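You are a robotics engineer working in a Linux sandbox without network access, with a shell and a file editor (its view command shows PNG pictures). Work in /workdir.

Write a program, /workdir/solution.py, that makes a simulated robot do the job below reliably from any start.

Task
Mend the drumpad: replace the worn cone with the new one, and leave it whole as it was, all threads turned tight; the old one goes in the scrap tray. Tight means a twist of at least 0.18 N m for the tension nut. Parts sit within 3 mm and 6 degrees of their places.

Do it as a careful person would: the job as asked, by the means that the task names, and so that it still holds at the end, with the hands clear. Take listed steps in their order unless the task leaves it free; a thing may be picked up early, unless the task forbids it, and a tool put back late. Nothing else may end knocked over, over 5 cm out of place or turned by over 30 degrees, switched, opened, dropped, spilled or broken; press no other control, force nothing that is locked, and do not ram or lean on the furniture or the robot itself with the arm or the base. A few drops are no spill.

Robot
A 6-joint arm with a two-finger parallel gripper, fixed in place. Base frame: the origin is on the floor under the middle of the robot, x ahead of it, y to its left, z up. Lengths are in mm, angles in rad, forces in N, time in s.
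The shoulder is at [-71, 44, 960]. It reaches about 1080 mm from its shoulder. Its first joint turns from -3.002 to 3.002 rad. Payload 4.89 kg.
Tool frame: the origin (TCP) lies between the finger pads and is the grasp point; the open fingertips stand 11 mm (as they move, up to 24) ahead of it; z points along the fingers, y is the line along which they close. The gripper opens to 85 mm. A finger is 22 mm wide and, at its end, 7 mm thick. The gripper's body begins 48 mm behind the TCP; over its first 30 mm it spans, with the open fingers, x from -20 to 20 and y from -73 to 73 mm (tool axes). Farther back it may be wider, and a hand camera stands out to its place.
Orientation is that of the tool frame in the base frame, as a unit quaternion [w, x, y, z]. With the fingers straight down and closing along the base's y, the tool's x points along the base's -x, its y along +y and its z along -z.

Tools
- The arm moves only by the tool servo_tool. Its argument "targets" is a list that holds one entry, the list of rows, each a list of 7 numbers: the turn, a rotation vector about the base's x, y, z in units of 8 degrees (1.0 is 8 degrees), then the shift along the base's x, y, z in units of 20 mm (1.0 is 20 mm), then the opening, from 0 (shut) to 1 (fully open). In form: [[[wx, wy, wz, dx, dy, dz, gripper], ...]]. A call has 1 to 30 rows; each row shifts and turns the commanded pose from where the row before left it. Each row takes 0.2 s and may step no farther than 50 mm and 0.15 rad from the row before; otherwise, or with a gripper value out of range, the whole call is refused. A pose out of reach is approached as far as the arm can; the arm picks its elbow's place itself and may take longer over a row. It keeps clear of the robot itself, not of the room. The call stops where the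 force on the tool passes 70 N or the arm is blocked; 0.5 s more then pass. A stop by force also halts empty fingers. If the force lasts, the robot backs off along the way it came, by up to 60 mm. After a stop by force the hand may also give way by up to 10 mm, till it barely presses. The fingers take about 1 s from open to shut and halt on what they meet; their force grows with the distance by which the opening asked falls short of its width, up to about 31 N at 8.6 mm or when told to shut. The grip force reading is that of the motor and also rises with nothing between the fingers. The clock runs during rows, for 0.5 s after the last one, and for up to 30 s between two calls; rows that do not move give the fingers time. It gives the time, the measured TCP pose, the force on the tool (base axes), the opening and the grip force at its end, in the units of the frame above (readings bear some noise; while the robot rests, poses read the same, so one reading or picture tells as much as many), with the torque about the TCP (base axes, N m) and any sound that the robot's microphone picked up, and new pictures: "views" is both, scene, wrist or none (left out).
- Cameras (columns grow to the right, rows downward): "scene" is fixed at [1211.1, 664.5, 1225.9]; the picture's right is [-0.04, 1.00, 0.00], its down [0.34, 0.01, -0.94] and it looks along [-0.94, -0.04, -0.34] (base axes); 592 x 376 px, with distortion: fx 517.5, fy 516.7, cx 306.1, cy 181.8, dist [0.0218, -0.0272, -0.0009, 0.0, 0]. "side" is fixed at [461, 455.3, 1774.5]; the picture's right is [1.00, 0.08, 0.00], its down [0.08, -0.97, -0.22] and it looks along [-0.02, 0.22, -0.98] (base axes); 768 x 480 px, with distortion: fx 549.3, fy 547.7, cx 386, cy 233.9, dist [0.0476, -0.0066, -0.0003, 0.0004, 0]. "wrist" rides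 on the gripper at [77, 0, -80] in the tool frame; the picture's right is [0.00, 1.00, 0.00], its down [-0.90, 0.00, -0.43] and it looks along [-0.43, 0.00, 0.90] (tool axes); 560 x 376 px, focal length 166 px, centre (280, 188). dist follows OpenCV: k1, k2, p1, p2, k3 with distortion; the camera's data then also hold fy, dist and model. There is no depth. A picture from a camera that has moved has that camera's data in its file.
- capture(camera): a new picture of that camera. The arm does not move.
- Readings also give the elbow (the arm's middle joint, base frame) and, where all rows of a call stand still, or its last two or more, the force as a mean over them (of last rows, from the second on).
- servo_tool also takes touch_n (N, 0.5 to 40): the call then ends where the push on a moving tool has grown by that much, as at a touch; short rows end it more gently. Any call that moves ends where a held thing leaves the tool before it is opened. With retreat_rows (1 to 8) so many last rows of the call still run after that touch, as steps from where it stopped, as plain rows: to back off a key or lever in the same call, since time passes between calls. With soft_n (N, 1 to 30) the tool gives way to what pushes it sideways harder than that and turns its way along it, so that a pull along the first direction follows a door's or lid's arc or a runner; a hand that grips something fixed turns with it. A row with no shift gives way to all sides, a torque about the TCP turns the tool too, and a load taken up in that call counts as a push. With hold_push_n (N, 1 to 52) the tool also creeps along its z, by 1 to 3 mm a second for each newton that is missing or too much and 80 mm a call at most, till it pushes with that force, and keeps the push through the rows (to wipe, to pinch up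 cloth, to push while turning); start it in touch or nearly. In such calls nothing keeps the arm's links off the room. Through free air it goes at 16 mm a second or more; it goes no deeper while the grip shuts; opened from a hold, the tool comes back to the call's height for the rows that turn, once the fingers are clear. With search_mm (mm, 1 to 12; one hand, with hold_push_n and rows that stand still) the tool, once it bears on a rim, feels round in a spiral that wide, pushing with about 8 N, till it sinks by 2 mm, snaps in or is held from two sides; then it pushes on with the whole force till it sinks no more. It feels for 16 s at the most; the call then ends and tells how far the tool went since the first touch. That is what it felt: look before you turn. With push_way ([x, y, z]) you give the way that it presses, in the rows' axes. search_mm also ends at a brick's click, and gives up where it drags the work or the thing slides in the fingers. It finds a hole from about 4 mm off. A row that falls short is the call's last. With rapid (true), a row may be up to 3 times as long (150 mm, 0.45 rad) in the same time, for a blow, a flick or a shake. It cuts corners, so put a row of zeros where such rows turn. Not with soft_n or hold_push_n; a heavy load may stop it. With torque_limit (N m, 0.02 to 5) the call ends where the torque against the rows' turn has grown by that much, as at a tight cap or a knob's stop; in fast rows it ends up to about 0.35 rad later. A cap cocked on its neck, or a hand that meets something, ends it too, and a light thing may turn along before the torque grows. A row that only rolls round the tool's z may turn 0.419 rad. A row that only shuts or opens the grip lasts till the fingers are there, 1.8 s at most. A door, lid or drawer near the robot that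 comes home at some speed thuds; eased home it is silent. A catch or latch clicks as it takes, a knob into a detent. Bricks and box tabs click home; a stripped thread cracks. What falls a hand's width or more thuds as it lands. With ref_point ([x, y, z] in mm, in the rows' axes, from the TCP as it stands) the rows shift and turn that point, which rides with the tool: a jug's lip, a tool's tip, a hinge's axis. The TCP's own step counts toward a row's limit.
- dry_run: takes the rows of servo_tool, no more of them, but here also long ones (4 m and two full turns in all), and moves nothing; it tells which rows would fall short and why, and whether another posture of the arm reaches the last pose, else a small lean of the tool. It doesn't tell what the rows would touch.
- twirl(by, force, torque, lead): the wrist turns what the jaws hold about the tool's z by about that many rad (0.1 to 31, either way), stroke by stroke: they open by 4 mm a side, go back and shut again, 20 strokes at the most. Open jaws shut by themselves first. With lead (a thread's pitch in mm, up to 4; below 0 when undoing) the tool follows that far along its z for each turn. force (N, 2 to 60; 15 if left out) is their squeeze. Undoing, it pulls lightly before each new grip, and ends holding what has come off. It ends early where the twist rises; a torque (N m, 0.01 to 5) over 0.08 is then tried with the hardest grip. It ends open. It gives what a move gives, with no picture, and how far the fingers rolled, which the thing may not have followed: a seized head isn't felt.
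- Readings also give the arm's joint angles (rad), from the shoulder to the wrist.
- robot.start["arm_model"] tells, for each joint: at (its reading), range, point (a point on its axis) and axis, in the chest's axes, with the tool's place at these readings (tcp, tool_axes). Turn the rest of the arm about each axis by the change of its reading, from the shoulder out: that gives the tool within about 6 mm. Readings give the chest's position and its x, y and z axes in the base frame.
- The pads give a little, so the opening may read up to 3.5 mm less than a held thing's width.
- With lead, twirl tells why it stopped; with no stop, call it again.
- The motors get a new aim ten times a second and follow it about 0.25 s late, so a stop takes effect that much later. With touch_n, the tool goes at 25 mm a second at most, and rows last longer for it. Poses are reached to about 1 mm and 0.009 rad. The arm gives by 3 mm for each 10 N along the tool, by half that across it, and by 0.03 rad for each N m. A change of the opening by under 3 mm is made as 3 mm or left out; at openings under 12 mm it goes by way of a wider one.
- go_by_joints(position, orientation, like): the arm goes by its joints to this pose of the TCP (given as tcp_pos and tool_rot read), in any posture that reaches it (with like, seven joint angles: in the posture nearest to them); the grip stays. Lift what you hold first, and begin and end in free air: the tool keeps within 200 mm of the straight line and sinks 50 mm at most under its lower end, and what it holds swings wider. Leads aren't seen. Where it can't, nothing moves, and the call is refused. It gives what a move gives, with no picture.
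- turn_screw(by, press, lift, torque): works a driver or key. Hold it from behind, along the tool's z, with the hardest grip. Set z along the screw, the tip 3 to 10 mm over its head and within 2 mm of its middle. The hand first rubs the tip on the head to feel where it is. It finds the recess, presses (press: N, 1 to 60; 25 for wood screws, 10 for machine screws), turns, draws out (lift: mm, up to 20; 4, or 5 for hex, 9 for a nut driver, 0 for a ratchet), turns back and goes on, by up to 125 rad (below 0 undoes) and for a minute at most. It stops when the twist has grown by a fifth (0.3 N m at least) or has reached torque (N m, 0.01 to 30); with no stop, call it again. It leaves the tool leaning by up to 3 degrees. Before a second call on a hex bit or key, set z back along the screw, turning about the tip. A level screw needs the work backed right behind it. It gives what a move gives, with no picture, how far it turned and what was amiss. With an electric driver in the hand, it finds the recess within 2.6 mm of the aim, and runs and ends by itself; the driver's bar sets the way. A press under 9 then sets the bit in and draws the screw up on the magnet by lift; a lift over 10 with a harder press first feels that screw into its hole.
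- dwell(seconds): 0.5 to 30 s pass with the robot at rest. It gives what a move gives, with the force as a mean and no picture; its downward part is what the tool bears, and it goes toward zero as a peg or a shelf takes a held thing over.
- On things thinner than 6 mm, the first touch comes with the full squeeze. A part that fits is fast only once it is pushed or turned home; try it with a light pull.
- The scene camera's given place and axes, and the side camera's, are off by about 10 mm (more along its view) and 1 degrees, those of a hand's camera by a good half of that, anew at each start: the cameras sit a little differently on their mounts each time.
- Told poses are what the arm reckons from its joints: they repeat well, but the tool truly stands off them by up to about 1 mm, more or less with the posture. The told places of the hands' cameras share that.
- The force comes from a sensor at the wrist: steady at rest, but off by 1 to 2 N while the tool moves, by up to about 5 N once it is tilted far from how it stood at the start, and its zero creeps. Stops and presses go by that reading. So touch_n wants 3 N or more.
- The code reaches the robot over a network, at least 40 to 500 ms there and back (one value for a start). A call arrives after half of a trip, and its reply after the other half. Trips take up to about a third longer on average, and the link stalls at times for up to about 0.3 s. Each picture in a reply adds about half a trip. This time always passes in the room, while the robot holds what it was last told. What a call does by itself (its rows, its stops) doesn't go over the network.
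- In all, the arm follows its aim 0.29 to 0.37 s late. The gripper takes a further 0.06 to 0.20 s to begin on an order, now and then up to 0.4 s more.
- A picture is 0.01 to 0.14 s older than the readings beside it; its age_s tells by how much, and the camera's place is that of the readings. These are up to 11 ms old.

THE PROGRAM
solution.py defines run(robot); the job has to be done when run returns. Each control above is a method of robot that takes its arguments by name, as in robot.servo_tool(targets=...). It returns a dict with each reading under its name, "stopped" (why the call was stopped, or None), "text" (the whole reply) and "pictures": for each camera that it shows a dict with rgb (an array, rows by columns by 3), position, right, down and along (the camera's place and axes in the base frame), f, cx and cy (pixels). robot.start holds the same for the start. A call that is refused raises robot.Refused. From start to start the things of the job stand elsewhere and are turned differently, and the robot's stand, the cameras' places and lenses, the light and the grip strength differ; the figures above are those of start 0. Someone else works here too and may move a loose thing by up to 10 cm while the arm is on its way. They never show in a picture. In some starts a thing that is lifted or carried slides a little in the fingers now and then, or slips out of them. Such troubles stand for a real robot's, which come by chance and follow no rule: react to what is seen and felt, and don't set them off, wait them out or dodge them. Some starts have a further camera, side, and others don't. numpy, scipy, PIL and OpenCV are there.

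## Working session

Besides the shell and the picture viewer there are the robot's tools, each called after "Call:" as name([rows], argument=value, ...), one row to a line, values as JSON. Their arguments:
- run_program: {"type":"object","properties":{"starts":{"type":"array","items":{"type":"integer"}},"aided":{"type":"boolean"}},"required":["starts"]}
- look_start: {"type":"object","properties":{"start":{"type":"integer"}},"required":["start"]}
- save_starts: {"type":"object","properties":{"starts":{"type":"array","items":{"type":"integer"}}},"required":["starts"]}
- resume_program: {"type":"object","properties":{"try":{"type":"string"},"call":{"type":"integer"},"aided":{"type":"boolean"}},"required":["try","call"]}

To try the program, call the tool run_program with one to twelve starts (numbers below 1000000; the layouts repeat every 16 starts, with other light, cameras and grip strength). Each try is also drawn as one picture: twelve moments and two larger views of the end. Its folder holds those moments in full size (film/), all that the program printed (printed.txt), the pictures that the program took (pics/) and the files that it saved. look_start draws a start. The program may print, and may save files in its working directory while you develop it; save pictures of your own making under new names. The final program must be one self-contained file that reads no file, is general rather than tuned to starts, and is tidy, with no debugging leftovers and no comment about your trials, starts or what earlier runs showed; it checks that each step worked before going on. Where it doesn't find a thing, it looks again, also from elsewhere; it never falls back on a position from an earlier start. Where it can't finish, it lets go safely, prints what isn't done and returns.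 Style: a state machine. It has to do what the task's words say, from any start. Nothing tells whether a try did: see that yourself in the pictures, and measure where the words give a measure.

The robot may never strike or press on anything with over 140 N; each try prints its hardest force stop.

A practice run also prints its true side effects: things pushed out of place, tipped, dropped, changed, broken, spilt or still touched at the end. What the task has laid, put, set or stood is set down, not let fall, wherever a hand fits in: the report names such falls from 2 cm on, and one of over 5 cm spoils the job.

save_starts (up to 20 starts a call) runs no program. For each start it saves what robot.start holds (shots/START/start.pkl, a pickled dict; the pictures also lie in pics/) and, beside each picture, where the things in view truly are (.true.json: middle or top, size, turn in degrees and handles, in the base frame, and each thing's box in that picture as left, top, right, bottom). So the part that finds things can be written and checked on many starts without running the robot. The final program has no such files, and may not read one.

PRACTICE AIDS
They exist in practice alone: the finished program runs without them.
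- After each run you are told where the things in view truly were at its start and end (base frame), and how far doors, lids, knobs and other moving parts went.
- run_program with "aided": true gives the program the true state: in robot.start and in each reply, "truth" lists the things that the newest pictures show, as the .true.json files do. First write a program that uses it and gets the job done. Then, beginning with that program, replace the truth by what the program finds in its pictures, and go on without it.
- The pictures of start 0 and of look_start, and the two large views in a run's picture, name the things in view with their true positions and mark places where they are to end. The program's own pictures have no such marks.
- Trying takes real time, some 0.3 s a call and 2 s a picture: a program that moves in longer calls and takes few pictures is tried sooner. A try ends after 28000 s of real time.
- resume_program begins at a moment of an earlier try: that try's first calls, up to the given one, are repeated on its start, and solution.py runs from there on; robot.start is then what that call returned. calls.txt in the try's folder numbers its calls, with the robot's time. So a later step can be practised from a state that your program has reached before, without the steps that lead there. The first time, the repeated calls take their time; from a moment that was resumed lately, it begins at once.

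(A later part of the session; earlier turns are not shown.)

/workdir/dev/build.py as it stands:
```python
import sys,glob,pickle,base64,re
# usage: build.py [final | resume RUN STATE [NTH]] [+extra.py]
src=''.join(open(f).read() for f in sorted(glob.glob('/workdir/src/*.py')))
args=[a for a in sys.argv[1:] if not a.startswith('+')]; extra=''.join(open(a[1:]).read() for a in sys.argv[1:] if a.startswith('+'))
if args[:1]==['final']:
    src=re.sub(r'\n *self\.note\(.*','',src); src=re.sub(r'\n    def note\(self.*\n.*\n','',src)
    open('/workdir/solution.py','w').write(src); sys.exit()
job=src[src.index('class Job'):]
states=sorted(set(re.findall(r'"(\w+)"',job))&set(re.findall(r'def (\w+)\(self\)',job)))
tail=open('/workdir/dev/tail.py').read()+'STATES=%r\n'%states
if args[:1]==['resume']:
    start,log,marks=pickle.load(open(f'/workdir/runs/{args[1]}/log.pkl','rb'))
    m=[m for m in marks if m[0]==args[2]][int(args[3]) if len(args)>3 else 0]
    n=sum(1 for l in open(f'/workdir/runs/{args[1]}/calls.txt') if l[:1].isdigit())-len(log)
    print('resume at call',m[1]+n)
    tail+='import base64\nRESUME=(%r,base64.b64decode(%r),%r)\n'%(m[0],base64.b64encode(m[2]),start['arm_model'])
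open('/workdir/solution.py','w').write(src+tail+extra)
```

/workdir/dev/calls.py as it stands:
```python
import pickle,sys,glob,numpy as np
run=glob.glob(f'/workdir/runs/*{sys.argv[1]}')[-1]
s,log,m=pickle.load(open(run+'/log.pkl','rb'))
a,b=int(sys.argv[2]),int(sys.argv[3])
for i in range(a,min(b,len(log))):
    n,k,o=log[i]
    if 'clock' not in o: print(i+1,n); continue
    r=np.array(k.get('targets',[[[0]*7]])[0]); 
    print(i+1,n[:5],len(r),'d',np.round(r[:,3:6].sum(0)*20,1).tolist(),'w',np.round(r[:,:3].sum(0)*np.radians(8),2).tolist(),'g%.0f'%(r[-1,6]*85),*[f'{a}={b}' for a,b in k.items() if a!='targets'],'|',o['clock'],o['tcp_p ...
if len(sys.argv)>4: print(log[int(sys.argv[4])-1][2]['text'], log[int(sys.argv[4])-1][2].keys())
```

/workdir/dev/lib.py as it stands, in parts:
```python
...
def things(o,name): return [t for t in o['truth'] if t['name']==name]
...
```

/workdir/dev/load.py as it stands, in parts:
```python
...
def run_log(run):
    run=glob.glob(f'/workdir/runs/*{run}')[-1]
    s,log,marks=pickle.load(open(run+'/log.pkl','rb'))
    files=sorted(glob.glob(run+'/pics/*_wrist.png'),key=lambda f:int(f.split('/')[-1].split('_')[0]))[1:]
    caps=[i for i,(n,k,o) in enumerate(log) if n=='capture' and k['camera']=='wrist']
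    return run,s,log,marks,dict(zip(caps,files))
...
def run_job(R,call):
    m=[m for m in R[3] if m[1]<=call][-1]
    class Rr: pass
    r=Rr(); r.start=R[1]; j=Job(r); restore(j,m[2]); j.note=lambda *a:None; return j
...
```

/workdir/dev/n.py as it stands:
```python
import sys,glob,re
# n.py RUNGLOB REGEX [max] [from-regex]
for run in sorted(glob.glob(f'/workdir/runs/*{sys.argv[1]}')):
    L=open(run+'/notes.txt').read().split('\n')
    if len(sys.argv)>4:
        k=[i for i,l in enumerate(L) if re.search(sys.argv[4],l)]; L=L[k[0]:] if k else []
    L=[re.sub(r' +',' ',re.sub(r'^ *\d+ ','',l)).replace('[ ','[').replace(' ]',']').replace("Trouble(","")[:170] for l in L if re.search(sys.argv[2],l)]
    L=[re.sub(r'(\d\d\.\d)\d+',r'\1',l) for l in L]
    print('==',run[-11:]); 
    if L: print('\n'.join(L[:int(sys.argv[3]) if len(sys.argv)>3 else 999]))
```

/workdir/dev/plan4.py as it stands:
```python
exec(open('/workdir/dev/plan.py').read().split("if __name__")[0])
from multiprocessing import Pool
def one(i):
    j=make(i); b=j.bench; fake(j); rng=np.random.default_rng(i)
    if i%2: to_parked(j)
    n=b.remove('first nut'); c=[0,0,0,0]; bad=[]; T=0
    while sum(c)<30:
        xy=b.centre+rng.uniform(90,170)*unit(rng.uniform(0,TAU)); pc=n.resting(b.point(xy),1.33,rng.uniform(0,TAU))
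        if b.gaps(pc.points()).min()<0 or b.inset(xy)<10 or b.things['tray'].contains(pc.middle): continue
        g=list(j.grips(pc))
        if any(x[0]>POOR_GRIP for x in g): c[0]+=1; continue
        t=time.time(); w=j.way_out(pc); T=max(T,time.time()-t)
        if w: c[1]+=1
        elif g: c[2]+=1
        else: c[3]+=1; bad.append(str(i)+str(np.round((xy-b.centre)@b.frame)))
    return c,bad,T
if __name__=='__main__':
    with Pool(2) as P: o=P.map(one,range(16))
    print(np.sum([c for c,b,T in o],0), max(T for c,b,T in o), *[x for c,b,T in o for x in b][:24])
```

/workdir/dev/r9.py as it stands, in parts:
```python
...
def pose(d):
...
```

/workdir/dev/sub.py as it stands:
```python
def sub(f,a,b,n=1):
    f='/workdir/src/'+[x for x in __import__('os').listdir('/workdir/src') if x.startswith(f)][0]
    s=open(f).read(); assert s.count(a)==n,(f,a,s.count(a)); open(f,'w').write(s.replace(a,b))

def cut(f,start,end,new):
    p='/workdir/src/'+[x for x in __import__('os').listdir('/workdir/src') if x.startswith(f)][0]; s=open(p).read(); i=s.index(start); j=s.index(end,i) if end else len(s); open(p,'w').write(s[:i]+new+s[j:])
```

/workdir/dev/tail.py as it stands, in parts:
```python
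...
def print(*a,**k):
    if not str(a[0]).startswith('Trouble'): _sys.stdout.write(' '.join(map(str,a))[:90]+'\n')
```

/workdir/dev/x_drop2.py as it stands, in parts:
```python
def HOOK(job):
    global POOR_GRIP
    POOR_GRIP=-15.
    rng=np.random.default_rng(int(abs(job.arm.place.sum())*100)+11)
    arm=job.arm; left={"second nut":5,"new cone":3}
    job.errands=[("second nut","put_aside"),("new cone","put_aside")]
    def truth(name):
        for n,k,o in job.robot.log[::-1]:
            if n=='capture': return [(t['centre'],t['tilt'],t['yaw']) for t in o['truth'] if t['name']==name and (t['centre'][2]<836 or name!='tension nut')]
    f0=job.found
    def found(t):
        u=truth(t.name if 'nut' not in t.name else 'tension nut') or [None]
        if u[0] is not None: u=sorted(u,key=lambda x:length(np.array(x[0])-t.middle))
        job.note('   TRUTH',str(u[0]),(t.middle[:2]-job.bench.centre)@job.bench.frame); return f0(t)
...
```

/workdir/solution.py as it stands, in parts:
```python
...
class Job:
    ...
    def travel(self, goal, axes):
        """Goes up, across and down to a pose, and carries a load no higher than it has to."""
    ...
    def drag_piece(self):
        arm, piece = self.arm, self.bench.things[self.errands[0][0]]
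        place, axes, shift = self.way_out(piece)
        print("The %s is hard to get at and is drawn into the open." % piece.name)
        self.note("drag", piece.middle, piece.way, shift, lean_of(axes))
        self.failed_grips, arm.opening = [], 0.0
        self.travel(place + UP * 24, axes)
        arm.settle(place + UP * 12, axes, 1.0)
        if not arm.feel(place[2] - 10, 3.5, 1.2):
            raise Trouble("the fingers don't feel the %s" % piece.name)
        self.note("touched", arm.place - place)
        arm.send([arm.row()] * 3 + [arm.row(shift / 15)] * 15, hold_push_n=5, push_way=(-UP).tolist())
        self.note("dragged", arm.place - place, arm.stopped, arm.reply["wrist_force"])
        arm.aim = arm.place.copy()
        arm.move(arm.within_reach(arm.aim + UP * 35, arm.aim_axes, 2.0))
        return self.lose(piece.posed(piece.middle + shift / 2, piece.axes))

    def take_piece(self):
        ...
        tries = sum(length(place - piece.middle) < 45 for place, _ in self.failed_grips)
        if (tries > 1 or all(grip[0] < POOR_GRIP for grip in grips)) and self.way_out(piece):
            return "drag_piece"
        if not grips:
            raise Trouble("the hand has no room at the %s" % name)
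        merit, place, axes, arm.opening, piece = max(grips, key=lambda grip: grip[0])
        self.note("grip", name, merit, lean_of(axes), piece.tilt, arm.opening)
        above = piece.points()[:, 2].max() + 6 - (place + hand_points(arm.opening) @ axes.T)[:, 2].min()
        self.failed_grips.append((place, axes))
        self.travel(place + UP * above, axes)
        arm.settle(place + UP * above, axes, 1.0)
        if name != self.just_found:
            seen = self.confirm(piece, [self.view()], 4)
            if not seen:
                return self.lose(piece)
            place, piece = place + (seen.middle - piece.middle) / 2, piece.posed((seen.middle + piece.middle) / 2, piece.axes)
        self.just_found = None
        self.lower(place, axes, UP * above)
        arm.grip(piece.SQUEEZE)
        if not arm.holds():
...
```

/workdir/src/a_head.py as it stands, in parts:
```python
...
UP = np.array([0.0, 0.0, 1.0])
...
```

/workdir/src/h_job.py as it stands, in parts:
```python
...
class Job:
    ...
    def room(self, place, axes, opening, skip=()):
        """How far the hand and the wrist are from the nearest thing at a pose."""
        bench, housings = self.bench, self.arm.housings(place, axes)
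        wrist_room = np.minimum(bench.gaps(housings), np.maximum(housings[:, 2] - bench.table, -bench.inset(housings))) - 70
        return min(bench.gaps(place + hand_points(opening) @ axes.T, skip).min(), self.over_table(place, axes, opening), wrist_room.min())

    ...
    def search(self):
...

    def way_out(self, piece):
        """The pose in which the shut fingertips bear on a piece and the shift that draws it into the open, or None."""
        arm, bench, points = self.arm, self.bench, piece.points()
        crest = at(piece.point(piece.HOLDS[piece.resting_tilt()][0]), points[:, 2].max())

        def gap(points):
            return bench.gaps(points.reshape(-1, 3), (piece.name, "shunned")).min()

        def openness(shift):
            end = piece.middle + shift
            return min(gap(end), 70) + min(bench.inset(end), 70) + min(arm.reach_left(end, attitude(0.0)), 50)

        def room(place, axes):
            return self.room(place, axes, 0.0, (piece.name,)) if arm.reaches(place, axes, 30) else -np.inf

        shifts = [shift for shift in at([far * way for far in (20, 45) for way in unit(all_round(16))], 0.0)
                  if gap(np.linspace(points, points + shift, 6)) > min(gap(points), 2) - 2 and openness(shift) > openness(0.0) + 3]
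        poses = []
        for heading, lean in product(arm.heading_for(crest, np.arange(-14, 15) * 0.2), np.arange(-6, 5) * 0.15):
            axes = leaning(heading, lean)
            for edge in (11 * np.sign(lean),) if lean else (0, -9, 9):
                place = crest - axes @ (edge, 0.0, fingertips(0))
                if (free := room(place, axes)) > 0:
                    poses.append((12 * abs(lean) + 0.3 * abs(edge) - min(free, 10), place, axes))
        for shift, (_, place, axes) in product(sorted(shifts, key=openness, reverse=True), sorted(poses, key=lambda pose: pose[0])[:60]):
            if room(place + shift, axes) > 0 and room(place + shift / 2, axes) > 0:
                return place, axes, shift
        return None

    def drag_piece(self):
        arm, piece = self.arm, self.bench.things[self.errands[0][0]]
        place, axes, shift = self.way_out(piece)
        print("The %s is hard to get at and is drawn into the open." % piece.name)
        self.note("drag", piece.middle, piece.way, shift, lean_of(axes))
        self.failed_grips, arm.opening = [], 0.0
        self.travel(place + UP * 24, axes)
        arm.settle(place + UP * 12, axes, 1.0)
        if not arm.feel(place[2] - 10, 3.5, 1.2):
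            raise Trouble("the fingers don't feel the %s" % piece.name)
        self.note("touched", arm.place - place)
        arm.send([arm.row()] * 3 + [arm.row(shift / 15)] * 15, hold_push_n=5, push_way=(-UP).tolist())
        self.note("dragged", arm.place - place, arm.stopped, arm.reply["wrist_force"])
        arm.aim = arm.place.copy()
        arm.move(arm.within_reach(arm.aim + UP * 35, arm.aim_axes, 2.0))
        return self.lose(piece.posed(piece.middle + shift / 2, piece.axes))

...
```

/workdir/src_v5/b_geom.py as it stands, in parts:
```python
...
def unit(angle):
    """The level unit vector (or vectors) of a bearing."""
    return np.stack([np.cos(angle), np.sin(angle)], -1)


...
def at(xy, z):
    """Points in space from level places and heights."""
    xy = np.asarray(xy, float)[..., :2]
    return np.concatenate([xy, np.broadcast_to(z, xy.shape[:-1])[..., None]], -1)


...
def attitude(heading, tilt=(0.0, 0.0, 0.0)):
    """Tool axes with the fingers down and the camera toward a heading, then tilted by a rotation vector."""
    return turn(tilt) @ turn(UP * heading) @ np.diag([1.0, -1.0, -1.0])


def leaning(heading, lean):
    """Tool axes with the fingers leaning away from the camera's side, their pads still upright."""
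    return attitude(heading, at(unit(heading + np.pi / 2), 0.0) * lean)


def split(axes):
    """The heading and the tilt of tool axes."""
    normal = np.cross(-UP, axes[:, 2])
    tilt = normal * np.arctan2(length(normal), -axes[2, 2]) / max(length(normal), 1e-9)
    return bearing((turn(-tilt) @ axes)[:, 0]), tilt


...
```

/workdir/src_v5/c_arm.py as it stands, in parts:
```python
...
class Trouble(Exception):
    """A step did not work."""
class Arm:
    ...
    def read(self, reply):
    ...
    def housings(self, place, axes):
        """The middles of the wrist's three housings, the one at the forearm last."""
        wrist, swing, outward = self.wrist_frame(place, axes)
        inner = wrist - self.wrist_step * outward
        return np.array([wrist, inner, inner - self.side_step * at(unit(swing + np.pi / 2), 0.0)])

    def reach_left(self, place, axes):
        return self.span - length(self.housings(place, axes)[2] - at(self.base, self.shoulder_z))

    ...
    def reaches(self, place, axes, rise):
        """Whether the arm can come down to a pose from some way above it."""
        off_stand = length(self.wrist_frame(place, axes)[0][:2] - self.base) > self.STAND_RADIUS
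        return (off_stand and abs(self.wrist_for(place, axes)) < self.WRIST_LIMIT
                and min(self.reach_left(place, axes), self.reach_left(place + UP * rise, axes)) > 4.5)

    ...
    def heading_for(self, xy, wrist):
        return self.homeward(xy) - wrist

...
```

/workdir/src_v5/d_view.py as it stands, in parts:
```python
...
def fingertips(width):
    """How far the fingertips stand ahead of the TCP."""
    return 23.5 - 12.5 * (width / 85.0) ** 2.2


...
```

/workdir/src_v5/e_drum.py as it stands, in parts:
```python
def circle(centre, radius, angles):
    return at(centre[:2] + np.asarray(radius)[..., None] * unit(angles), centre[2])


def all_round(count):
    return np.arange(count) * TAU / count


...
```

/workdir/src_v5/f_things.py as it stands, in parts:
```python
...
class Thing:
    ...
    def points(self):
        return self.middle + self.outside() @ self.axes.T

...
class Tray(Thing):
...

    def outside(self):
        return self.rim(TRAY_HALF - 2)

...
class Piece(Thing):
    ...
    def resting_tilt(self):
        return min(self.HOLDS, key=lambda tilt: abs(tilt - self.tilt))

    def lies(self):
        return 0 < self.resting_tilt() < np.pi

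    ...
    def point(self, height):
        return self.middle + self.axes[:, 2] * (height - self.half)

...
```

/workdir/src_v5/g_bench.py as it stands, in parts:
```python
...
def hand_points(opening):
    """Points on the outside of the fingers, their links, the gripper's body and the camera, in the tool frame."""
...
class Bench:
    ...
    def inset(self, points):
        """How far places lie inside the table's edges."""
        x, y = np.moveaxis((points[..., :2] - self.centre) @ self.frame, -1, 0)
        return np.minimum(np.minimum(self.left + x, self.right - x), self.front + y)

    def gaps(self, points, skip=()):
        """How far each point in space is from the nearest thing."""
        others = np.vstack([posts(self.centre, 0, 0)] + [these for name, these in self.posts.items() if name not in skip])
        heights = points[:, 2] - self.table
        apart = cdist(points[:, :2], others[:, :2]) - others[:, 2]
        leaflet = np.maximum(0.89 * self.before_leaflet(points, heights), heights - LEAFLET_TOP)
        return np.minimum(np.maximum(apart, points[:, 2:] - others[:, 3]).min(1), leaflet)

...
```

```bash
cd /workdir && cat > dev/w1.py <<'EOF'
exec(open('/workdir/dev/load.py').read())
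import sys
def why(j,place,axes,opening,skip):
    b=j.bench; P=place+hand_points(opening)@axes.T; H=j.arm.housings(place,axes); out={}
    keep=dict(b.posts); foot=b.foot
    b.foot=999
    for n in keep:
        if n in skip: continue
        g=b.gaps(P,[m for m in keep if m!=n]); out[n+'@%.0f'%hand_points(opening)[g.argmin(),2]]=g.min()
    b.foot=foot; out['leaflet']=b.gaps(P,list(keep)).min(); out['wrist']=b.gaps(H).min()-70
    return sorted((round(float(v),1),k) for k,v in out.items())[:2]
for run,call,name in (('024_start158',224,'second nut'),('024_start159',72,'second nut'),('024_start165',73,'second nut'),('024_start161',386,'new cone'),('023_start157',164,'second nut')):
    R=run_log(run); m=[m for m in R[3] if m[1]>=call and m[0]=='take_piece'][0]; j=run_job(R,m[1]); pc=j.bench.things[name]; b=j.bench; arm=j.arm
    pts=pc.points(); crest=at(pc.point(pc.HOLDS[pc.resting_tilt()][0]),pts[:,2].max()); L=lambda p:np.round((p[:2]-b.centre)@b.frame)
    best=[]
    for h,lean in product(arm.heading_for(crest,np.arange(-14,15)*.2),np.arange(-6,5)*.15):
        ax=leaning(h,lean)
        for e in (11*np.sign(lean),) if lean else (0,-9,9):
            p=crest-ax@(e,0,fingertips(0))
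            if arm.reaches(p,ax,30): best.append((j.room(p,ax,0.,(name,)),lean,p,ax))
    best.sort(key=lambda x:-x[0]); r,lean,p,ax=best[0]
    gap=lambda P:b.gaps(P.reshape(-1,3),(name,)).min()
    print(run,'foot',b.foot,'crest',L(crest),'tail',L(pc.point(0)),'room %.1f lean %.2f'%(r,lean),why(j,p,ax,0.,(name,)),'gap %.1f'%gap(pts),'reach',round(arm.reach_left(pc.middle,attitude(0.))),'way',j.way_out(pc) is not None)
EOF
python dev/w1.py; python dev/calls.py 024_start158 204 211 | cut -c1-200; python dev/n.py 024_start158 'grip' 5 DROP
```

```text
024_start158 foot 145.0 crest [ 11. 127.] tail [-15. 138.] room 4.5 lean 0.00 [(4.5, 'first nut@-30'), (9.3, 'stack@-16')] gap 3.0 reach 53 way False
024_start159 foot 177.0 crest [-51. -77.] tail [-70. -98.] room -2.3 lean -0.15 [(-2.3, 'stack@-16'), (6.0, 'shell@-16')] gap -4.4 reach 231 way False
024_start165 foot 164.0 crest [42. 87.] tail [ 63. 107.] room -2.5 lean 0.15 [(-2.5, 'stack@-16'), (1.0, 'first nut@-30')] gap -1.1 reach 83 way False
024_start161 foot 163.0 crest [-47.  82.] tail [-47.  82.] room -1.0 lean 0.00 [(-1.0, 'stack@-16'), (2.9, 'first nut@-30')] gap -3.2 reach 79 way False
023_start157 foot 128.0 crest [86. 55.] tail [104.  78.] room 4.5 lean 0.00 [(4.5, 'stack@-16'), (15.1, 'shell@-16')] gap 4.6 reach 56 way True
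205 servo 26 d [-4.2, -13.7, -97.1] w [-0.0, 0.0, 2.92] g52 | 488.4 [476.0, -765.5, 793.4] F [0.2, 0.5, -0.2] T 0.0 w 52.0 0.1 q6 -0.83  
206 servo 1 d [0.2, 0.4, 0.2] w [-0.0, 0.0, 0.0] g52 | 489.5 [476.1, -765.3, 793.8] F [0.2, -0.1, -0.5] T -0.01 w 52.0 0.0 q6 -0.83  
207 servo 1 d [0.1, 0.3, 0.0] w [0.0, -0.0, -0.0] g52 | 490.6 [476.0, -765.3, 793.6] F [0.0, -0.2, -0.4] T -0.01 w 52.0 0.1 q6 -0.83  
208 servo 1 d [0.2, 0.3, 0.1] w [0.0, -0.0, -0.0] g52 | 491.7 [476.2, -763.9, 793.8] F [0.0, 0.0, -0.6] T 0.0 w 52.0 0.0 q6 -0.83  
209 servo 1 d [0.1, -0.3, 0.0] w [0.0, 0.0, -0.0] g52 | 492.8 [476.1, -763.9, 793.7] F [-0.1, 0.0, -0.6] T -0.01 w 52.0 0.1 q6 -0.83  
210 servo 1 d [0.1, -0.3, 0.1] w [0.0, -0.0, -0.0] g52 | 493.9 [477.1, -765.6, 794.2] F [0.8, 0.2, 0.5] T -0.01 w 52.0 0.0 q6 -0.83  
211 servo 7 d [0.0, 0.0, -27.0] w [0.0, 0.0, 0.0] g52 touch_n=6.0 | 495.7 [477.1, -766.4, 786.0] F [1.2, -3.0, -0.5] T 0.09 w 52.0 1.0 q6 -0.84 stopped in row 5: the force on the tool changed by as mu
== 24_start158
#204 grip second nut -51.2 -0.0 1.33 52.0
#228 grip second nut -78.3 -0.0 1.33 52.0
#249 grip second nut -102.0 -0.0 1.33 52.0
#270 grip second nut -128.3 -0.0 1.33 52.0
#294 grip second nut -153.3 -0.0 1.33 52.0
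```

View /workdir/runs/024_start161/film.png

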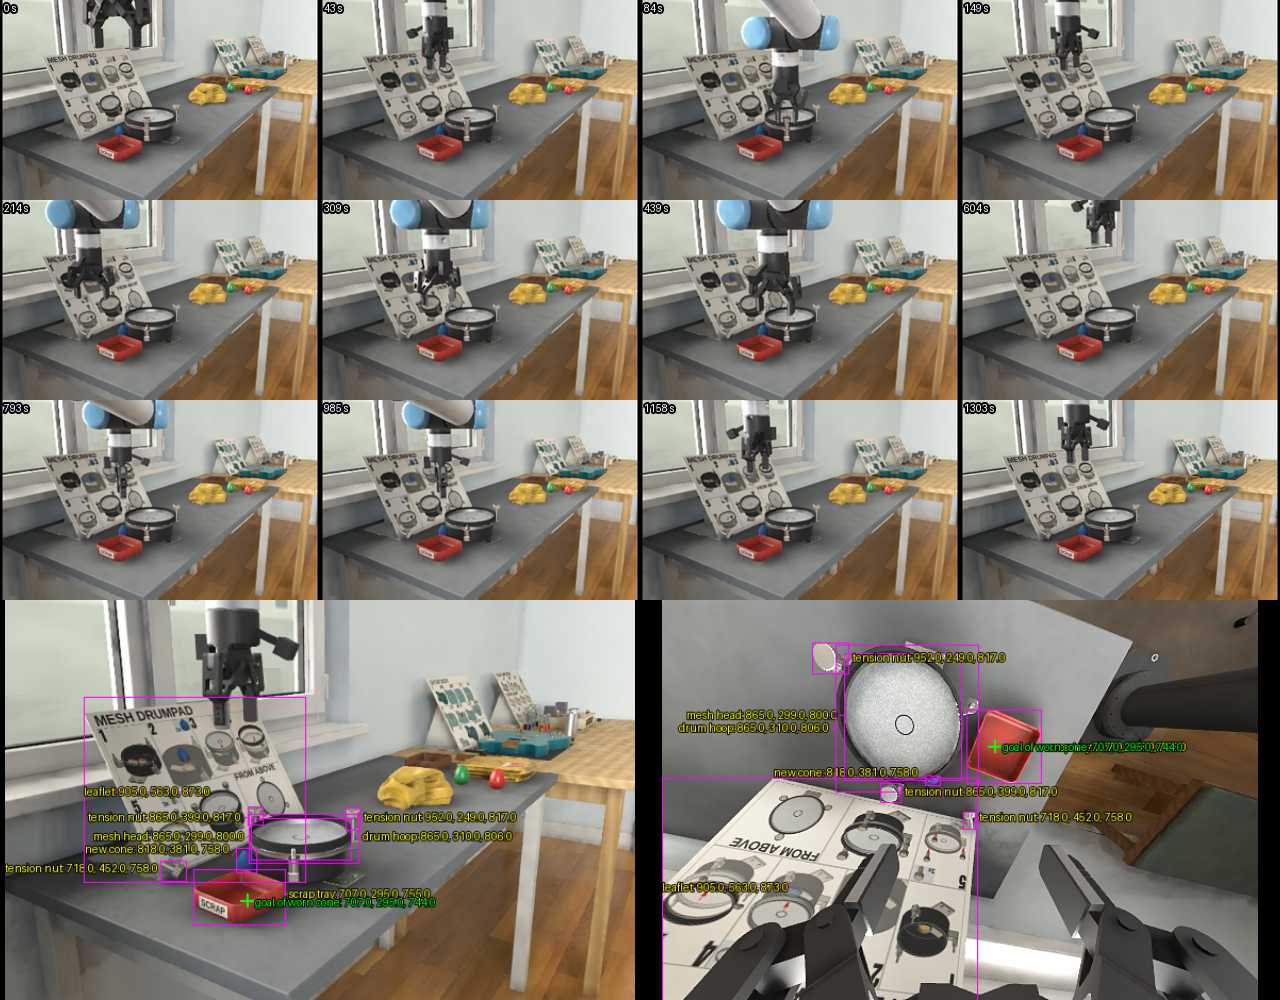

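```bash
cd /workdir && cat > /tmp/e.py <<'EOF'
import sys; sys.path.insert(0,'/workdir/dev')
from sub import *
cut('h','    def way_out(self','    def drag_piece','''    def way_out(self, piece):
        """The pose in which the shut fingertips bear on a piece and the shift that draws it into the open, or None."""
        arm, bench, points = self.arm, self.bench, piece.points()

        def gaps(points):
            return bench.gaps(points.reshape(-1, 3), (piece.name, "shunned"))

        def openness(shift):
            end = piece.middle + shift
            around = np.minimum(gaps(circle(end, 30.0, all_round(12))), 50).mean()
            return around + min(bench.inset(end), 70) + min(arm.reach_left(end, attitude(0.0)), 40)

        def room(place, axes):
            return self.room(place, axes, 0.0, (piece.name,)) if arm.reaches(place, axes, 30) else -np.inf

        shifts = [shift for shift in at([far * way for far in (20, 45) for way in unit(all_round(24))], 0.0)
                  if gaps(np.linspace(points, points + shift, 6)).min() > min(gaps(points).min(), 0) - 2 and openness(shift) > openness(0.0) + 1]
        poses = []
        for crest, wrist, lean in product(piece.crests(), np.arange(-14, 15) * 0.2, np.arange(-6, 5) * 0.15):
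            axes = leaning(arm.heading_for(crest, wrist), lean)
            for edge in (11 * np.sign(lean),) if lean else (0, -8, 8):
                place = crest - axes @ (edge, 0.0, fingertips(0))
                if (free := room(place, axes)) > -2:
                    poses.append((12 * abs(lean) + 0.3 * (abs(edge) - crest[2]) - min(free, 6) - 4 * min(free - 2, 0), place, axes))
        for shift, (_, place, axes) in product(sorted(shifts, key=openness, reverse=True), sorted(poses, key=lambda pose: pose[0])[:40]):
            if room(place + shift, axes) > 1 and room(place + shift / 2, axes) > 0:
                return place, axes, shift
        return None

''')
sub('f','''    def outside(self):
        return np.vstack([at(radius * unit(all_round(12))''','''    def crests(self):
        """Points of the upper side on which a fingertip can bear."""
        if not self.lies():
            return [self.middle + UP * self.half]
        return [self.point(height) + UP * np.interp(height, self.heights, self.radii) for height in (6.0, 2 * self.half - 6)]

    def outside(self):
        return np.vstack([at(radius * unit(all_round(12))''')
EOF
python /tmp/e.py; python dev/w1.py | sed 's/.*way/way/'; time python dev/plan4.py;  python dev/calls.py 024_start161 386 391 | cut -c1-200;
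```

```text
way True
way True
way True
way True
way True
[303 175   1   1] 0.6079220771789551 12[106.  17.]
387 servo 8 d [-54.7, -42.8, 90.1] w [0.0, -0.0, -0.56] g85 | 795.4 [761.7, 336.8, 980.4] F [-1.0, -0.2, 0.5] T -0.03 w 84.7 0.0 q6 -1.57  
388 capture
389 servo 23 d [0.2, 0.2, -0.2] w [0.0, 0.0, -3.14] g85 | 800.8 [761.8, 337.0, 980.1] F [-0.7, -0.1, 0.7] T 0.01 w 84.7 0.1 q6 1.57  
390 capture
391 servo 13 d [49.3, 47.9, -175.6] w [-0.43, -0.29, 0.58] g50 | 804.7 [810.8, 383.1, 830.4] F [-12.8, -11.2, 46.9] T -0.08 w 55.3 16.2 q6 1.09  
real	0m52.550s
user	1m37.513s
sys	0m0.380s
```

```bash
cd /workdir && cat > /tmp/e.py <<'EOF'
import sys; sys.path.insert(0,'/workdir/dev')
from sub import *
sub('h','''        self.failed_grips.append((place, axes))
        self.travel(place + UP * above, axes)
''','''        self.failed_grips.append((place, axes))
        arm.wary_moves = max(arm.wary_moves, int(merit < -8))
        self.travel(place + UP * above, axes)
''')
sub('h','''        self.failed_grips, arm.opening = [], 0.0
''','''        self.failed_grips, arm.opening, arm.wary_moves = [], 0.0, 1
''')
EOF
python /tmp/e.py; sed -i 's/left={"second nut":5,"new cone":3}/left={"second nut":6}/; s/job.errands=\[("second nut","put_aside"),("new cone","put_aside")\]/job.errands=[("first nut","put_aside"),("second nut","put_aside")]/; s/POOR_GRIP=-15./POOR_GRIP=-25./' dev/x_drop2.py; python dev/build.py +dev/x_drop2.py && python -c "import ast;ast.parse(open('solution.py').read())" && echo ok
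```

```text
ok
```

Call:
run_program(starts=[158,159,161,165,166,167], aided=true)

```text
start 158: the program ran to its end; ended at 2245 s after 925 calls; force stops 0; side effects: none; picture: runs/025_start158/film.png
truly, at the start (base frame, mm): new cone middle [319.0, -908.0, 758.0], turned 7.0 degrees; mesh head middle [349.0, -765.0, 800.0], turned -90.0 degrees; drum hoop middle [360.0, -765.0, 806.0], turned -90.0 degrees; tension nut middle [449.0, -765.0, 817.0], turned -90.0 degrees; tension nut middle [299.0, -678.0, 817.0], turned -90.0 degrees; tension nut middle [299.0, -852.0, 817.0], turned -90.0 degrees; scrap tray top [323.0, -595.0, 744.0], turned -104.0 degrees; scrap tray middle [323.0, -595.0, 755.0], turned -104.0 degrees
truly, at the end (base frame, mm): new cone middle [319.0, -908.0, 758.0], turned 7.0 degrees; mesh head middle [349.0, -765.0, 800.0], turned -90.0 degrees; drum hoop middle [360.0, -765.0, 806.0], turned -90.0 degrees; tension nut middle [428.0, -645.0, 757.0], turned 24.0 degrees; tension nut middle [358.0, -668.0, 757.0], turned 170.0 degrees; tension nut middle [299.0, -852.0, 817.0], turned -90.0 degrees; scrap tray top [319.0, -593.0, 744.0], turned -107.0 degrees; leaflet middle [590.0, -710.0, 873.0], turned -86.0 degrees; scrap tray middle [319.0, -593.0, 755.0], turned -107.0 degrees
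truly, parts that move: second window handle turns from 0 (shut) to 90 (open) degrees: 0 at the start, 0 to 0 on the way, 0 at the end
The second nut is hard to get at and is drawn into the open.
The second nut is hard to get at and is drawn into the open.
The second nut is hard to get at and is drawn into the open.
The second nut is hard to get at and is drawn into the open.
The second nut is hard to get at and is drawn into the open.
The second nut is hard to get at and is drawn into the open.
The second nut is hard to get at and is drawn into the open.
The second nut is nowhere to be seen.
The second nut is nowhere to be seen.
The second nut is nowhere to be seen.
The second nut is nowhere to be seen.
The second nut is nowhere to be seen.
The second nut is nowhere to be seen.
Not done: second nut: start nut

start 159: the program ran to its end; ended at 1547 s after 724 calls; force stops 0; side effects: pad nut2 on the floor; picture: runs/025_start159/film.png
truly, at the start (base frame, mm): new cone middle [700.0, 441.0, 758.0], turned -36.0 degrees; mesh head middle [765.0, 349.0, 800.0], turned 0.0 degrees; drum hoop middle [765.0, 360.0, 806.0], turned 0.0 degrees; tension nut middle [765.0, 449.0, 817.0], turned 0.0 degrees; tension nut middle [679.0, 299.0, 817.0], turned 0.0 degrees; tension nut middle [852.0, 299.0, 817.0], turned 0.0 degrees; scrap tray top [630.0, 249.0, 744.0], turned -66.0 degrees; scrap tray middle [630.0, 249.0, 755.0], turned -66.0 degrees
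truly, at the end (base frame, mm): new cone middle [700.0, 441.0, 758.0], turned -36.0 degrees; mesh head middle [765.0, 349.0, 800.0], turned 0.0 degrees; drum hoop middle [765.0, 360.0, 806.0], turned 0.0 degrees; tension nut middle [846.0, 468.0, 757.0], turned -174.0 degrees; tension nut middle [861.0, -552.0, 17.0], turned -163.0 degrees; tension nut middle [852.0, 299.0, 817.0], turned 0.0 degrees; scrap tray top [627.0, 248.0, 744.0], turned -67.0 degrees; leaflet middle [687.0, 619.0, 873.0], turned 2.0 degrees; scrap tray middle [627.0, 248.0, 755.0], turned -67.0 degrees
The second nut is nowhere to be seen.
The second nut is nowhere to be seen.
The second nut is nowhere to be seen.
The second nut is nowhere to be seen.
The second nut is nowhere to be seen.
The second nut is nowhere to be seen.
Not done: second nut: start nut

start 161: the program ran to its end; ended at 1140 s after 459 calls; force stops 0; side effects: none; picture: runs/025_start161/film.png
truly, at the start (base frame, mm): new cone middle [805.0, 384.0, 758.0], turned 97.0 degrees; mesh head middle [865.0, 299.0, 800.0], turned 0.0 degrees; drum hoop middle [865.0, 310.0, 806.0], turned 0.0 degrees; tension nut middle [865.0, 399.0, 817.0], turned 0.0 degrees; tension nut middle [778.0, 249.0, 817.0], turned 0.0 degrees; tension nut middle [952.0, 249.0, 817.0], turned 0.0 degrees; scrap tray top [707.0, 295.0, 744.0], turned -95.0 degrees; scrap tray middle [707.0, 295.0, 755.0], turned -95.0 degrees
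truly, at the end (base frame, mm): new cone middle [825.0, 384.0, 758.0], turned 75.0 degrees; mesh head middle [865.0, 299.0, 800.0], turned 0.0 degrees; drum hoop middle [865.0, 310.0, 806.0], turned 0.0 degrees; tension nut middle [725.0, 399.0, 757.0], turned 107.0 degrees; tension nut middle [755.0, 179.0, 757.0], turned -136.0 degrees; tension nut middle [952.0, 249.0, 817.0], turned 0.0 degrees; scrap tray top [673.0, 305.0, 744.0], turned -94.0 degrees; scrap tray middle [673.0, 305.0, 755.0], turned -94.0 degrees; leaflet middle [905.0, 562.0, 873.0], turned 2.0 degrees
The second nut is hard to get at and is drawn into the open.
The second nut is hard to get at and is drawn into the open.
The second nut is hard to get at and is drawn into the open.
The second nut is hard to get at and is drawn into the open.
The second nut is hard to get at and is drawn into the open.
The second nut is hard to get at and is drawn into the open.
The second nut is hard to get at and is drawn into the open.
The second nut is hard to get at and is drawn into the open.
The drumpad is mended.

start 165: the program ran to its end; ended at 3522 s after 1278 calls; force stops 0; side effects: none; picture: runs/025_start165/film.png
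truly, at the start (base frame, mm): new cone middle [105.0, 609.0, 758.0], turned 37.0 degrees; mesh head middle [294.0, 717.0, 800.0], turned 45.0 degrees; drum hoop middle [286.0, 725.0, 806.0], turned 45.0 degrees; tension nut middle [223.0, 788.0, 817.0], turned 45.0 degrees; tension nut middle [268.0, 620.0, 817.0], turned 45.0 degrees; tension nut middle [391.0, 743.0, 817.0], turned 45.0 degrees; scrap tray top [224.0, 548.0, 744.0], turned 139.0 degrees; scrap tray middle [224.0, 548.0, 755.0], turned 139.0 degrees; leaflet middle [96.0, 892.0, 873.0], turned 49.0 degrees
truly, at the end (base frame, mm): new cone middle [105.0, 609.0, 758.0], turned 37.0 degrees; mesh head middle [294.0, 717.0, 800.0], turned 45.0 degrees; drum hoop middle [286.0, 725.0, 806.0], turned 45.0 degrees; tension nut middle [297.0, 952.0, 751.0], turned -15.0 degrees; tension nut middle [192.0, 768.0, 751.0], turned -94.0 degrees; tension nut middle [391.0, 743.0, 817.0], turned 45.0 degrees; scrap tray top [224.0, 548.0, 744.0], turned 139.0 degrees; leaflet middle [96.0, 892.0, 873.0], turned 49.0 degrees; scrap tray middle [224.0, 548.0, 755.0], turned 139.0 degrees
truly, parts that move: second window handle turns from 0 (shut) to 90 (open) degrees: 0 at the start, 0 to 0 on the way, 0 at the end
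and is drawn into the open.
The second nut is hard to get at and is drawn into the open.
The second nut is hard to get at and is drawn into the open.
The second nut is hard to get at and is drawn into the open.
The second nut is hard to get at and is drawn into the open.
The second nut is hard to get at and is drawn into the open.
The second nut is hard to get at and is drawn into the open.
The second nut is hard to get at and is drawn into the open.
The second nut is hard to get at and is drawn into the open.
The second nut is hard to get at and is drawn into the open.
The second nut is hard to get at and is drawn into the open.
The second nut is hard to get at and is drawn into the open.
The second nut is hard to get at and is drawn into the open.
The second nut is hard to get at and is drawn into the open.
The second nut is hard to get at and is drawn into the open.
The second nut is hard to get at and is drawn into the open.
The second nut is hard to get at and is drawn into the open.
The second nut is hard to get at and is drawn into the open.
The second nut is hard to get at and is drawn into the open.
The second nut is hard to get at and is drawn into the open.
The second nut is hard to get at and is drawn into the open.
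The second nut is hard to get at and is drawn into the open.
The second nut is hard to get at and is drawn into the open.
The second nut is hard to get at and is drawn into the open.
The second nut is hard to get at and is drawn into the open.
The second nut is hard to get at and is drawn into the open.
The second nut is hard to get at and is drawn into the open.
The second nut is hard to get at and is drawn into the open.
The second nut is hard to get at and is drawn into the open.
The second nut is hard to get at and is drawn into the open.
The second nut is hard to get at and is drawn into the open.
The second nut is hard to get at and is drawn into the open.
The second nut is hard to get at and is drawn into the open.
The second nut is hard to get at and is drawn into the open.
The second nut is hard to get at and is drawn into the open.
The second nut is hard to get at and is drawn into the open.
The second nut is hard to get at and is drawn into the open.
The second nut is hard to get at and is drawn into the open.
The second nut is hard to get at and is drawn into the open.
The second nut is hard to get at and is drawn into the open.
The second nut is hard to get at and is drawn into the open.
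Not done: second nut: put aside

start 166: the program ran to its end; ended at 1481 s after 558 calls; force stops 0; side effects: none; picture: runs/025_start166/film.png
truly, at the start (base frame, mm): new cone middle [113.0, 553.0, 758.0], turned 103.0 degrees; mesh head middle [294.0, 717.0, 800.0], turned 45.0 degrees; drum hoop middle [286.0, 725.0, 806.0], turned 45.0 degrees; tension nut middle [223.0, 788.0, 817.0], turned 45.0 degrees; tension nut middle [268.0, 620.0, 817.0], turned 45.0 degrees; tension nut middle [391.0, 743.0, 817.0], turned 45.0 degrees; scrap tray top [263.0, 534.0, 744.0], turned -53.0 degrees
truly, at the end (base frame, mm): new cone middle [113.0, 553.0, 758.0], turned 103.0 degrees; mesh head middle [294.0, 717.0, 800.0], turned 45.0 degrees; drum hoop middle [286.0, 726.0, 806.0], turned 45.0 degrees; tension nut middle [154.0, 698.0, 757.0], turned 145.0 degrees; tension nut middle [112.0, 627.0, 757.0], turned 177.0 degrees; tension nut middle [391.0, 743.0, 817.0], turned 45.0 degrees; scrap tray top [263.0, 534.0, 744.0], turned -53.0 degrees; scrap tray middle [263.0, 534.0, 755.0], turned -53.0 degrees; leaflet middle [112.0, 882.0, 873.0], turned 42.0 degrees
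The second nut is nowhere to be seen.
The second nut is hard to get at and is drawn into the open.
The second nut is hard to get at and is drawn into the open.
The drumpad is mended.

start 167: the program ran to its end; ended at 1778 s after 803 calls; force stops 0; side effects: pad nut2 on the floor; picture: runs/025_start167/film.png
truly, at the start (base frame, mm): new cone middle [242.0, 654.0, 758.0], turned 168.0 degrees; mesh head middle [365.0, 788.0, 800.0], turned 45.0 degrees; drum hoop middle [357.0, 796.0, 806.0], turned 45.0 degrees; tension nut middle [294.0, 858.0, 817.0], turned 45.0 degrees; tension nut middle [339.0, 691.0, 817.0], turned 45.0 degrees; tension nut middle [461.0, 814.0, 817.0], turned 45.0 degrees; scrap tray top [372.0, 638.0, 744.0], turned -51.0 degrees
truly, at the end (base frame, mm): new cone middle [242.0, 654.0, 758.0], turned 168.0 degrees; mesh head middle [365.0, 788.0, 800.0], turned 45.0 degrees; drum hoop middle [357.0, 796.0, 806.0], turned 45.0 degrees; tension nut middle [242.0, 743.0, 751.0], turned 153.0 degrees; tension nut middle [1498.0, 629.0, 11.0], turned -143.0 degrees; tension nut middle [461.0, 814.0, 817.0], turned 45.0 degrees; scrap tray top [372.0, 635.0, 744.0], turned -49.0 degrees; leaflet middle [183.0, 932.0, 873.0], turned 46.0 degrees; scrap tray middle [372.0, 635.0, 755.0], turned -49.0 degrees
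The second nut is nowhere to be seen.
The second nut is nowhere to be seen.
The second nut is nowhere to be seen.
The second nut is nowhere to be seen.
The second nut is nowhere to be seen.
The second nut is nowhere to be seen.
Not done: second nut: start nut
```

```bash
cd /workdir && cat > dev/d1.py <<'EOF'
import sys,glob,re
for run in sorted(glob.glob(f'/workdir/runs/{sys.argv[1]}_*')):
    out=''
    for l in open(run+'/notes.txt'):
        l=re.sub(' +',' ',l).replace('[ ','[')
        n=l.split('#')[1].split()[0] if '#' in l else ''
        if 'DROP' in l: out+='\n #'+n+' D'
        elif 'TRUTH' in l and out:
            x=re.findall(r'\[([-\d. ]+)\]\s*$',l)[0].split(); t=re.search(r'\], (\d+),',l); out+=' (%.0f,%.0f|%s)'%(float(x[0]),float(x[1]),t and t.group(1))
        elif ' drag ' in l: out+=' drag'
        elif '!!' in l: out+=' !'+n+l.split("Trouble(")[-1][5:22]
    print(run[-8:],'\n'.join(x[:230] for x in out.split('\n')))
EOF
python dev/d1.py 025
```

```text
start158 
 #83 D (11,139|76) drag (9,134|77) drag (4,133|77) drag (-10,130|77) drag (-11,130|77) drag (-13,131|77) drag (-55,118|77) drag (-74,114|77)
 #249 D (-83,79|76)
 #270 D (-105,-107|76)
 #300 D
start159 
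 #73 D (-12,-136|76)
 #96 D
start161 
 #96 D (-80,74|76) drag (-79,75|76) drag (-78,79|76) drag (-63,105|76) !156hand has no room  (-63,105|76) (-141,100|0) drag (-66,109|77)
 #204 D (-171,-11|180)
 #231 D (-55,-109|180)
 #253 D (-181,9|76) drag (-216,16|90) !286fingers met somet (-211,18|76) (-192,6|None) (-40,85|0) drag (-195,11|76)
 #348 D (-133,69|180)
 #370 D (-29,-102|95) drag (-26,-107|91) drag (-31,-114|76)
start165 
 #75 D (44,94|76) drag (38,97|76) drag (39,99|76) drag (39,99|76) drag (39,99|76) drag (39,99|76) drag (114,59|76) drag (128,35|180)
 #203 D (-58,-105|180)
 #228 D (-5,-125|180)
 #249 D (39,100|76) drag (40,101|76) drag (40,103|76) drag (41,104|76) drag (41,106|76) drag (42,107|76) drag (42,109|76) drag (49,127|76)
 #375 D (-38,107|76) drag (-38,107|76) drag (-38,107|76) drag (-38,107|76) drag (-38,107|76) drag (-38,107|76) drag (-38,107|76) drag (-38,107|76) drag (-38,107|76) drag (-37,107|76) drag (-37,107|76) drag (-37,107|76) drag (-37,1
start166 
 #71 D (-114,-7|76)
 #265 D (-58,-90|76) drag (-55,-100|77) !299fingers met somet (-54,-100|77)
 #328 D (44,-151|77)
 #353 D (-118,61|76) drag (-150,48|76)
 #456 D (53,118|180)
 #481 D (-189,-17|180)
start167 
 #76 D (-152,34|90)
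 #112 D (-28,-191|180)
 #166 D
```

```bash
cd /workdir && python dev/n.py 025_start165 'drag |dragged|touched' 15 DROP | cut -c1-130; python dev/n.py 025_start165 'drag |dragged|touched' 6 '#375 DROP' | cut -c1-130; python dev/n.py 025_start158 'drag |dragged|touched' 9 'DROP' | cut -c1-130; python dev/n.py 025_start158 'close|leads' 14 '#300 DROP' | cut -c1-130
```

```text
== 25_start165
#89 drag [258.5 813.8 751.4] -1.207 [-31.8 31.8 0.] -0.0
#92 touched [0.16 -0.199 1.874]
#93 dragged [-31.4 30.7 -15.6] None [0.8 -1.3 0.2]
#104 drag [252.3 812.7 751.4] -1.309 [-22.5 38.9 0.] -0.0
#107 touched [0.338 0.341 1.674]
#108 dragged [-21.7 39.0 -15.8] None [1.3 -3.9 5.3]
#119 drag [251.7 814.1 751.4] -1.279 [-11.6 43.4 0.] -0.0
#122 touched [-0.049 0.393 1.574]
#123 dragged [-11.4 43.4 -15.6] None [0.2 -4.6 5.3]
#134 drag [251.6 814.3 751.4] -1.309 [-11.6 43.4 0.] -0.0
#137 touched [0.502 0.068 1.774]
#138 dragged [-11.2 42.8 -15.7] None [-0.4 -5.1 7.8]
#149 drag [251.7 814.3 751.4] -1.309 [-11.6 43.4 0.] -0.0
#152 touched [0.028 0.451 1.474]
#153 dragged [-11.7 43.1 -15.6] None [0.6 -3.8 6.5]
== 25_start165
#389 drag [191.5 765.3 751.4] 0.03 [-31.8 -31.8 0.] -0.0
#393 touched [0.651 0.974 2.074]
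#394 dragged [-29.7 -29.9 -15.6] None [1.9 2.3 5.4]
#405 drag [191.5 765.6 751.4] 0.03 [-31.8 -31.8 0.] -0.0
#408 touched [-0.349 -0.176 1.774]
#409 dragged [-30.3 -30.5 -15.5] None [1.7 1.9 4.3]
== 25_start158
#131 drag [487.4 -776.5 751.8] -1.541 [-19.3 5.176 0.] -0.0
#135 touched [0.446 0.483 0.189]
#136 dragged [-14.4 5.083 -0.211] None [13.2 -2.4 4.4]
#147 drag [482.2 -773.9 751.8] -1.701 [-11.6 43.4 0.] -0.0
#150 touched [0.488 0.406 0.089]
#151 dragged [-10.2 41.4 -11.5] None [5.1 -9.2 6.4]
#162 drag [481.1 -769.1 751.8] -1.701 [-11.6 43.4 0.] -0.0
#165 touched [-0.938 -0.127 -0.211]
#166 dragged [-8.838 42.1 -7.911] None [9.5 -5.1 1.]
== 25_start158
#308 leads second nut [484.4 -872.2 751.8 0.164] [356.4 -570.5 757.6 0.158]
#314 close [499.4 -881.0 751.8] 1.33 -2.518 0.161
#320 close [359.6 -570.2 755.8] 1.33 -0.402 0.145
#346 close [409.9 -658.7 758.3] 3.142 0.0 0.089
#352 close [434.9 -666.7 753.6] 1.571 0.564 0.092
#358 close [251.6 -597.7 753.6] 1.571 -2.003 0.138
#362 leads second nut [461.1 -531.2 751.8 0.186] [290.4 -571.5 757.6 0.155]
#368 close [460.9 -530.7 751.8] 1.33 0.06 0.171
#374 close [291.9 -568.2 757.6] 1.571 -3.243 0.147
#378 leads second nut [254.6 -602.2 751.8 0.18] [255.4 -599.0 751.8 0.176]
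#384 close [254.9 -599.7 753.6] 1.571 -1.803 0.125
#390 close [256.1 -598.2 751.8] 1.33 -2.326 0.131
#394 leads second nut [470.1 -536.2 751.8 0.227] [298.6 -895.7 758.3 0.164]
#400 close [460.9 -530.7 751.8] 1.33 -0.03 0.196
```

```bash
cd /workdir && grep -n "def way_out" -A48 src/h_job.py | sed -n 28,50p; ls /tmp/bash_jobs.* | tail -3
```

```text
419-        return None
420-
421-    def drag_piece(self):
422-        arm, piece = self.arm, self.bench.things[self.errands[0][0]]
423-        place, axes, shift = self.way_out(piece)
424-        print("The %s is hard to get at and is drawn into the open." % piece.name)
425-        self.note("drag", piece.middle, piece.way, shift, lean_of(axes))
426-        self.failed_grips, arm.opening, arm.wary_moves = [], 0.0, 1
427-        self.travel(place + UP * 24, axes)
428-        arm.settle(place + UP * 12, axes, 1.0)
429-        if not arm.feel(place[2] - 10, 3.5, 1.2):
430-            raise Trouble("the fingers don't feel the %s" % piece.name)
431-        self.note("touched", arm.place - place)
432-        arm.send([arm.row()] * 3 + [arm.row(shift / 15)] * 15, hold_push_n=5, push_way=(-UP).tolist())
433-        self.note("dragged", arm.place - place, arm.stopped, arm.reply["wrist_force"])
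434-        arm.aim = arm.place.copy()
435-        arm.move(arm.within_reach(arm.aim + UP * 35, arm.aim_axes, 2.0))
436-        return self.lose(piece.posed(piece.middle + shift / 2, piece.axes))
437-
438-    def take_piece(self):
439-        arm, (name, delivery) = self.arm, self.errands[0]
440-        piece = self.bench.things[name]
a7013b7e9128
```

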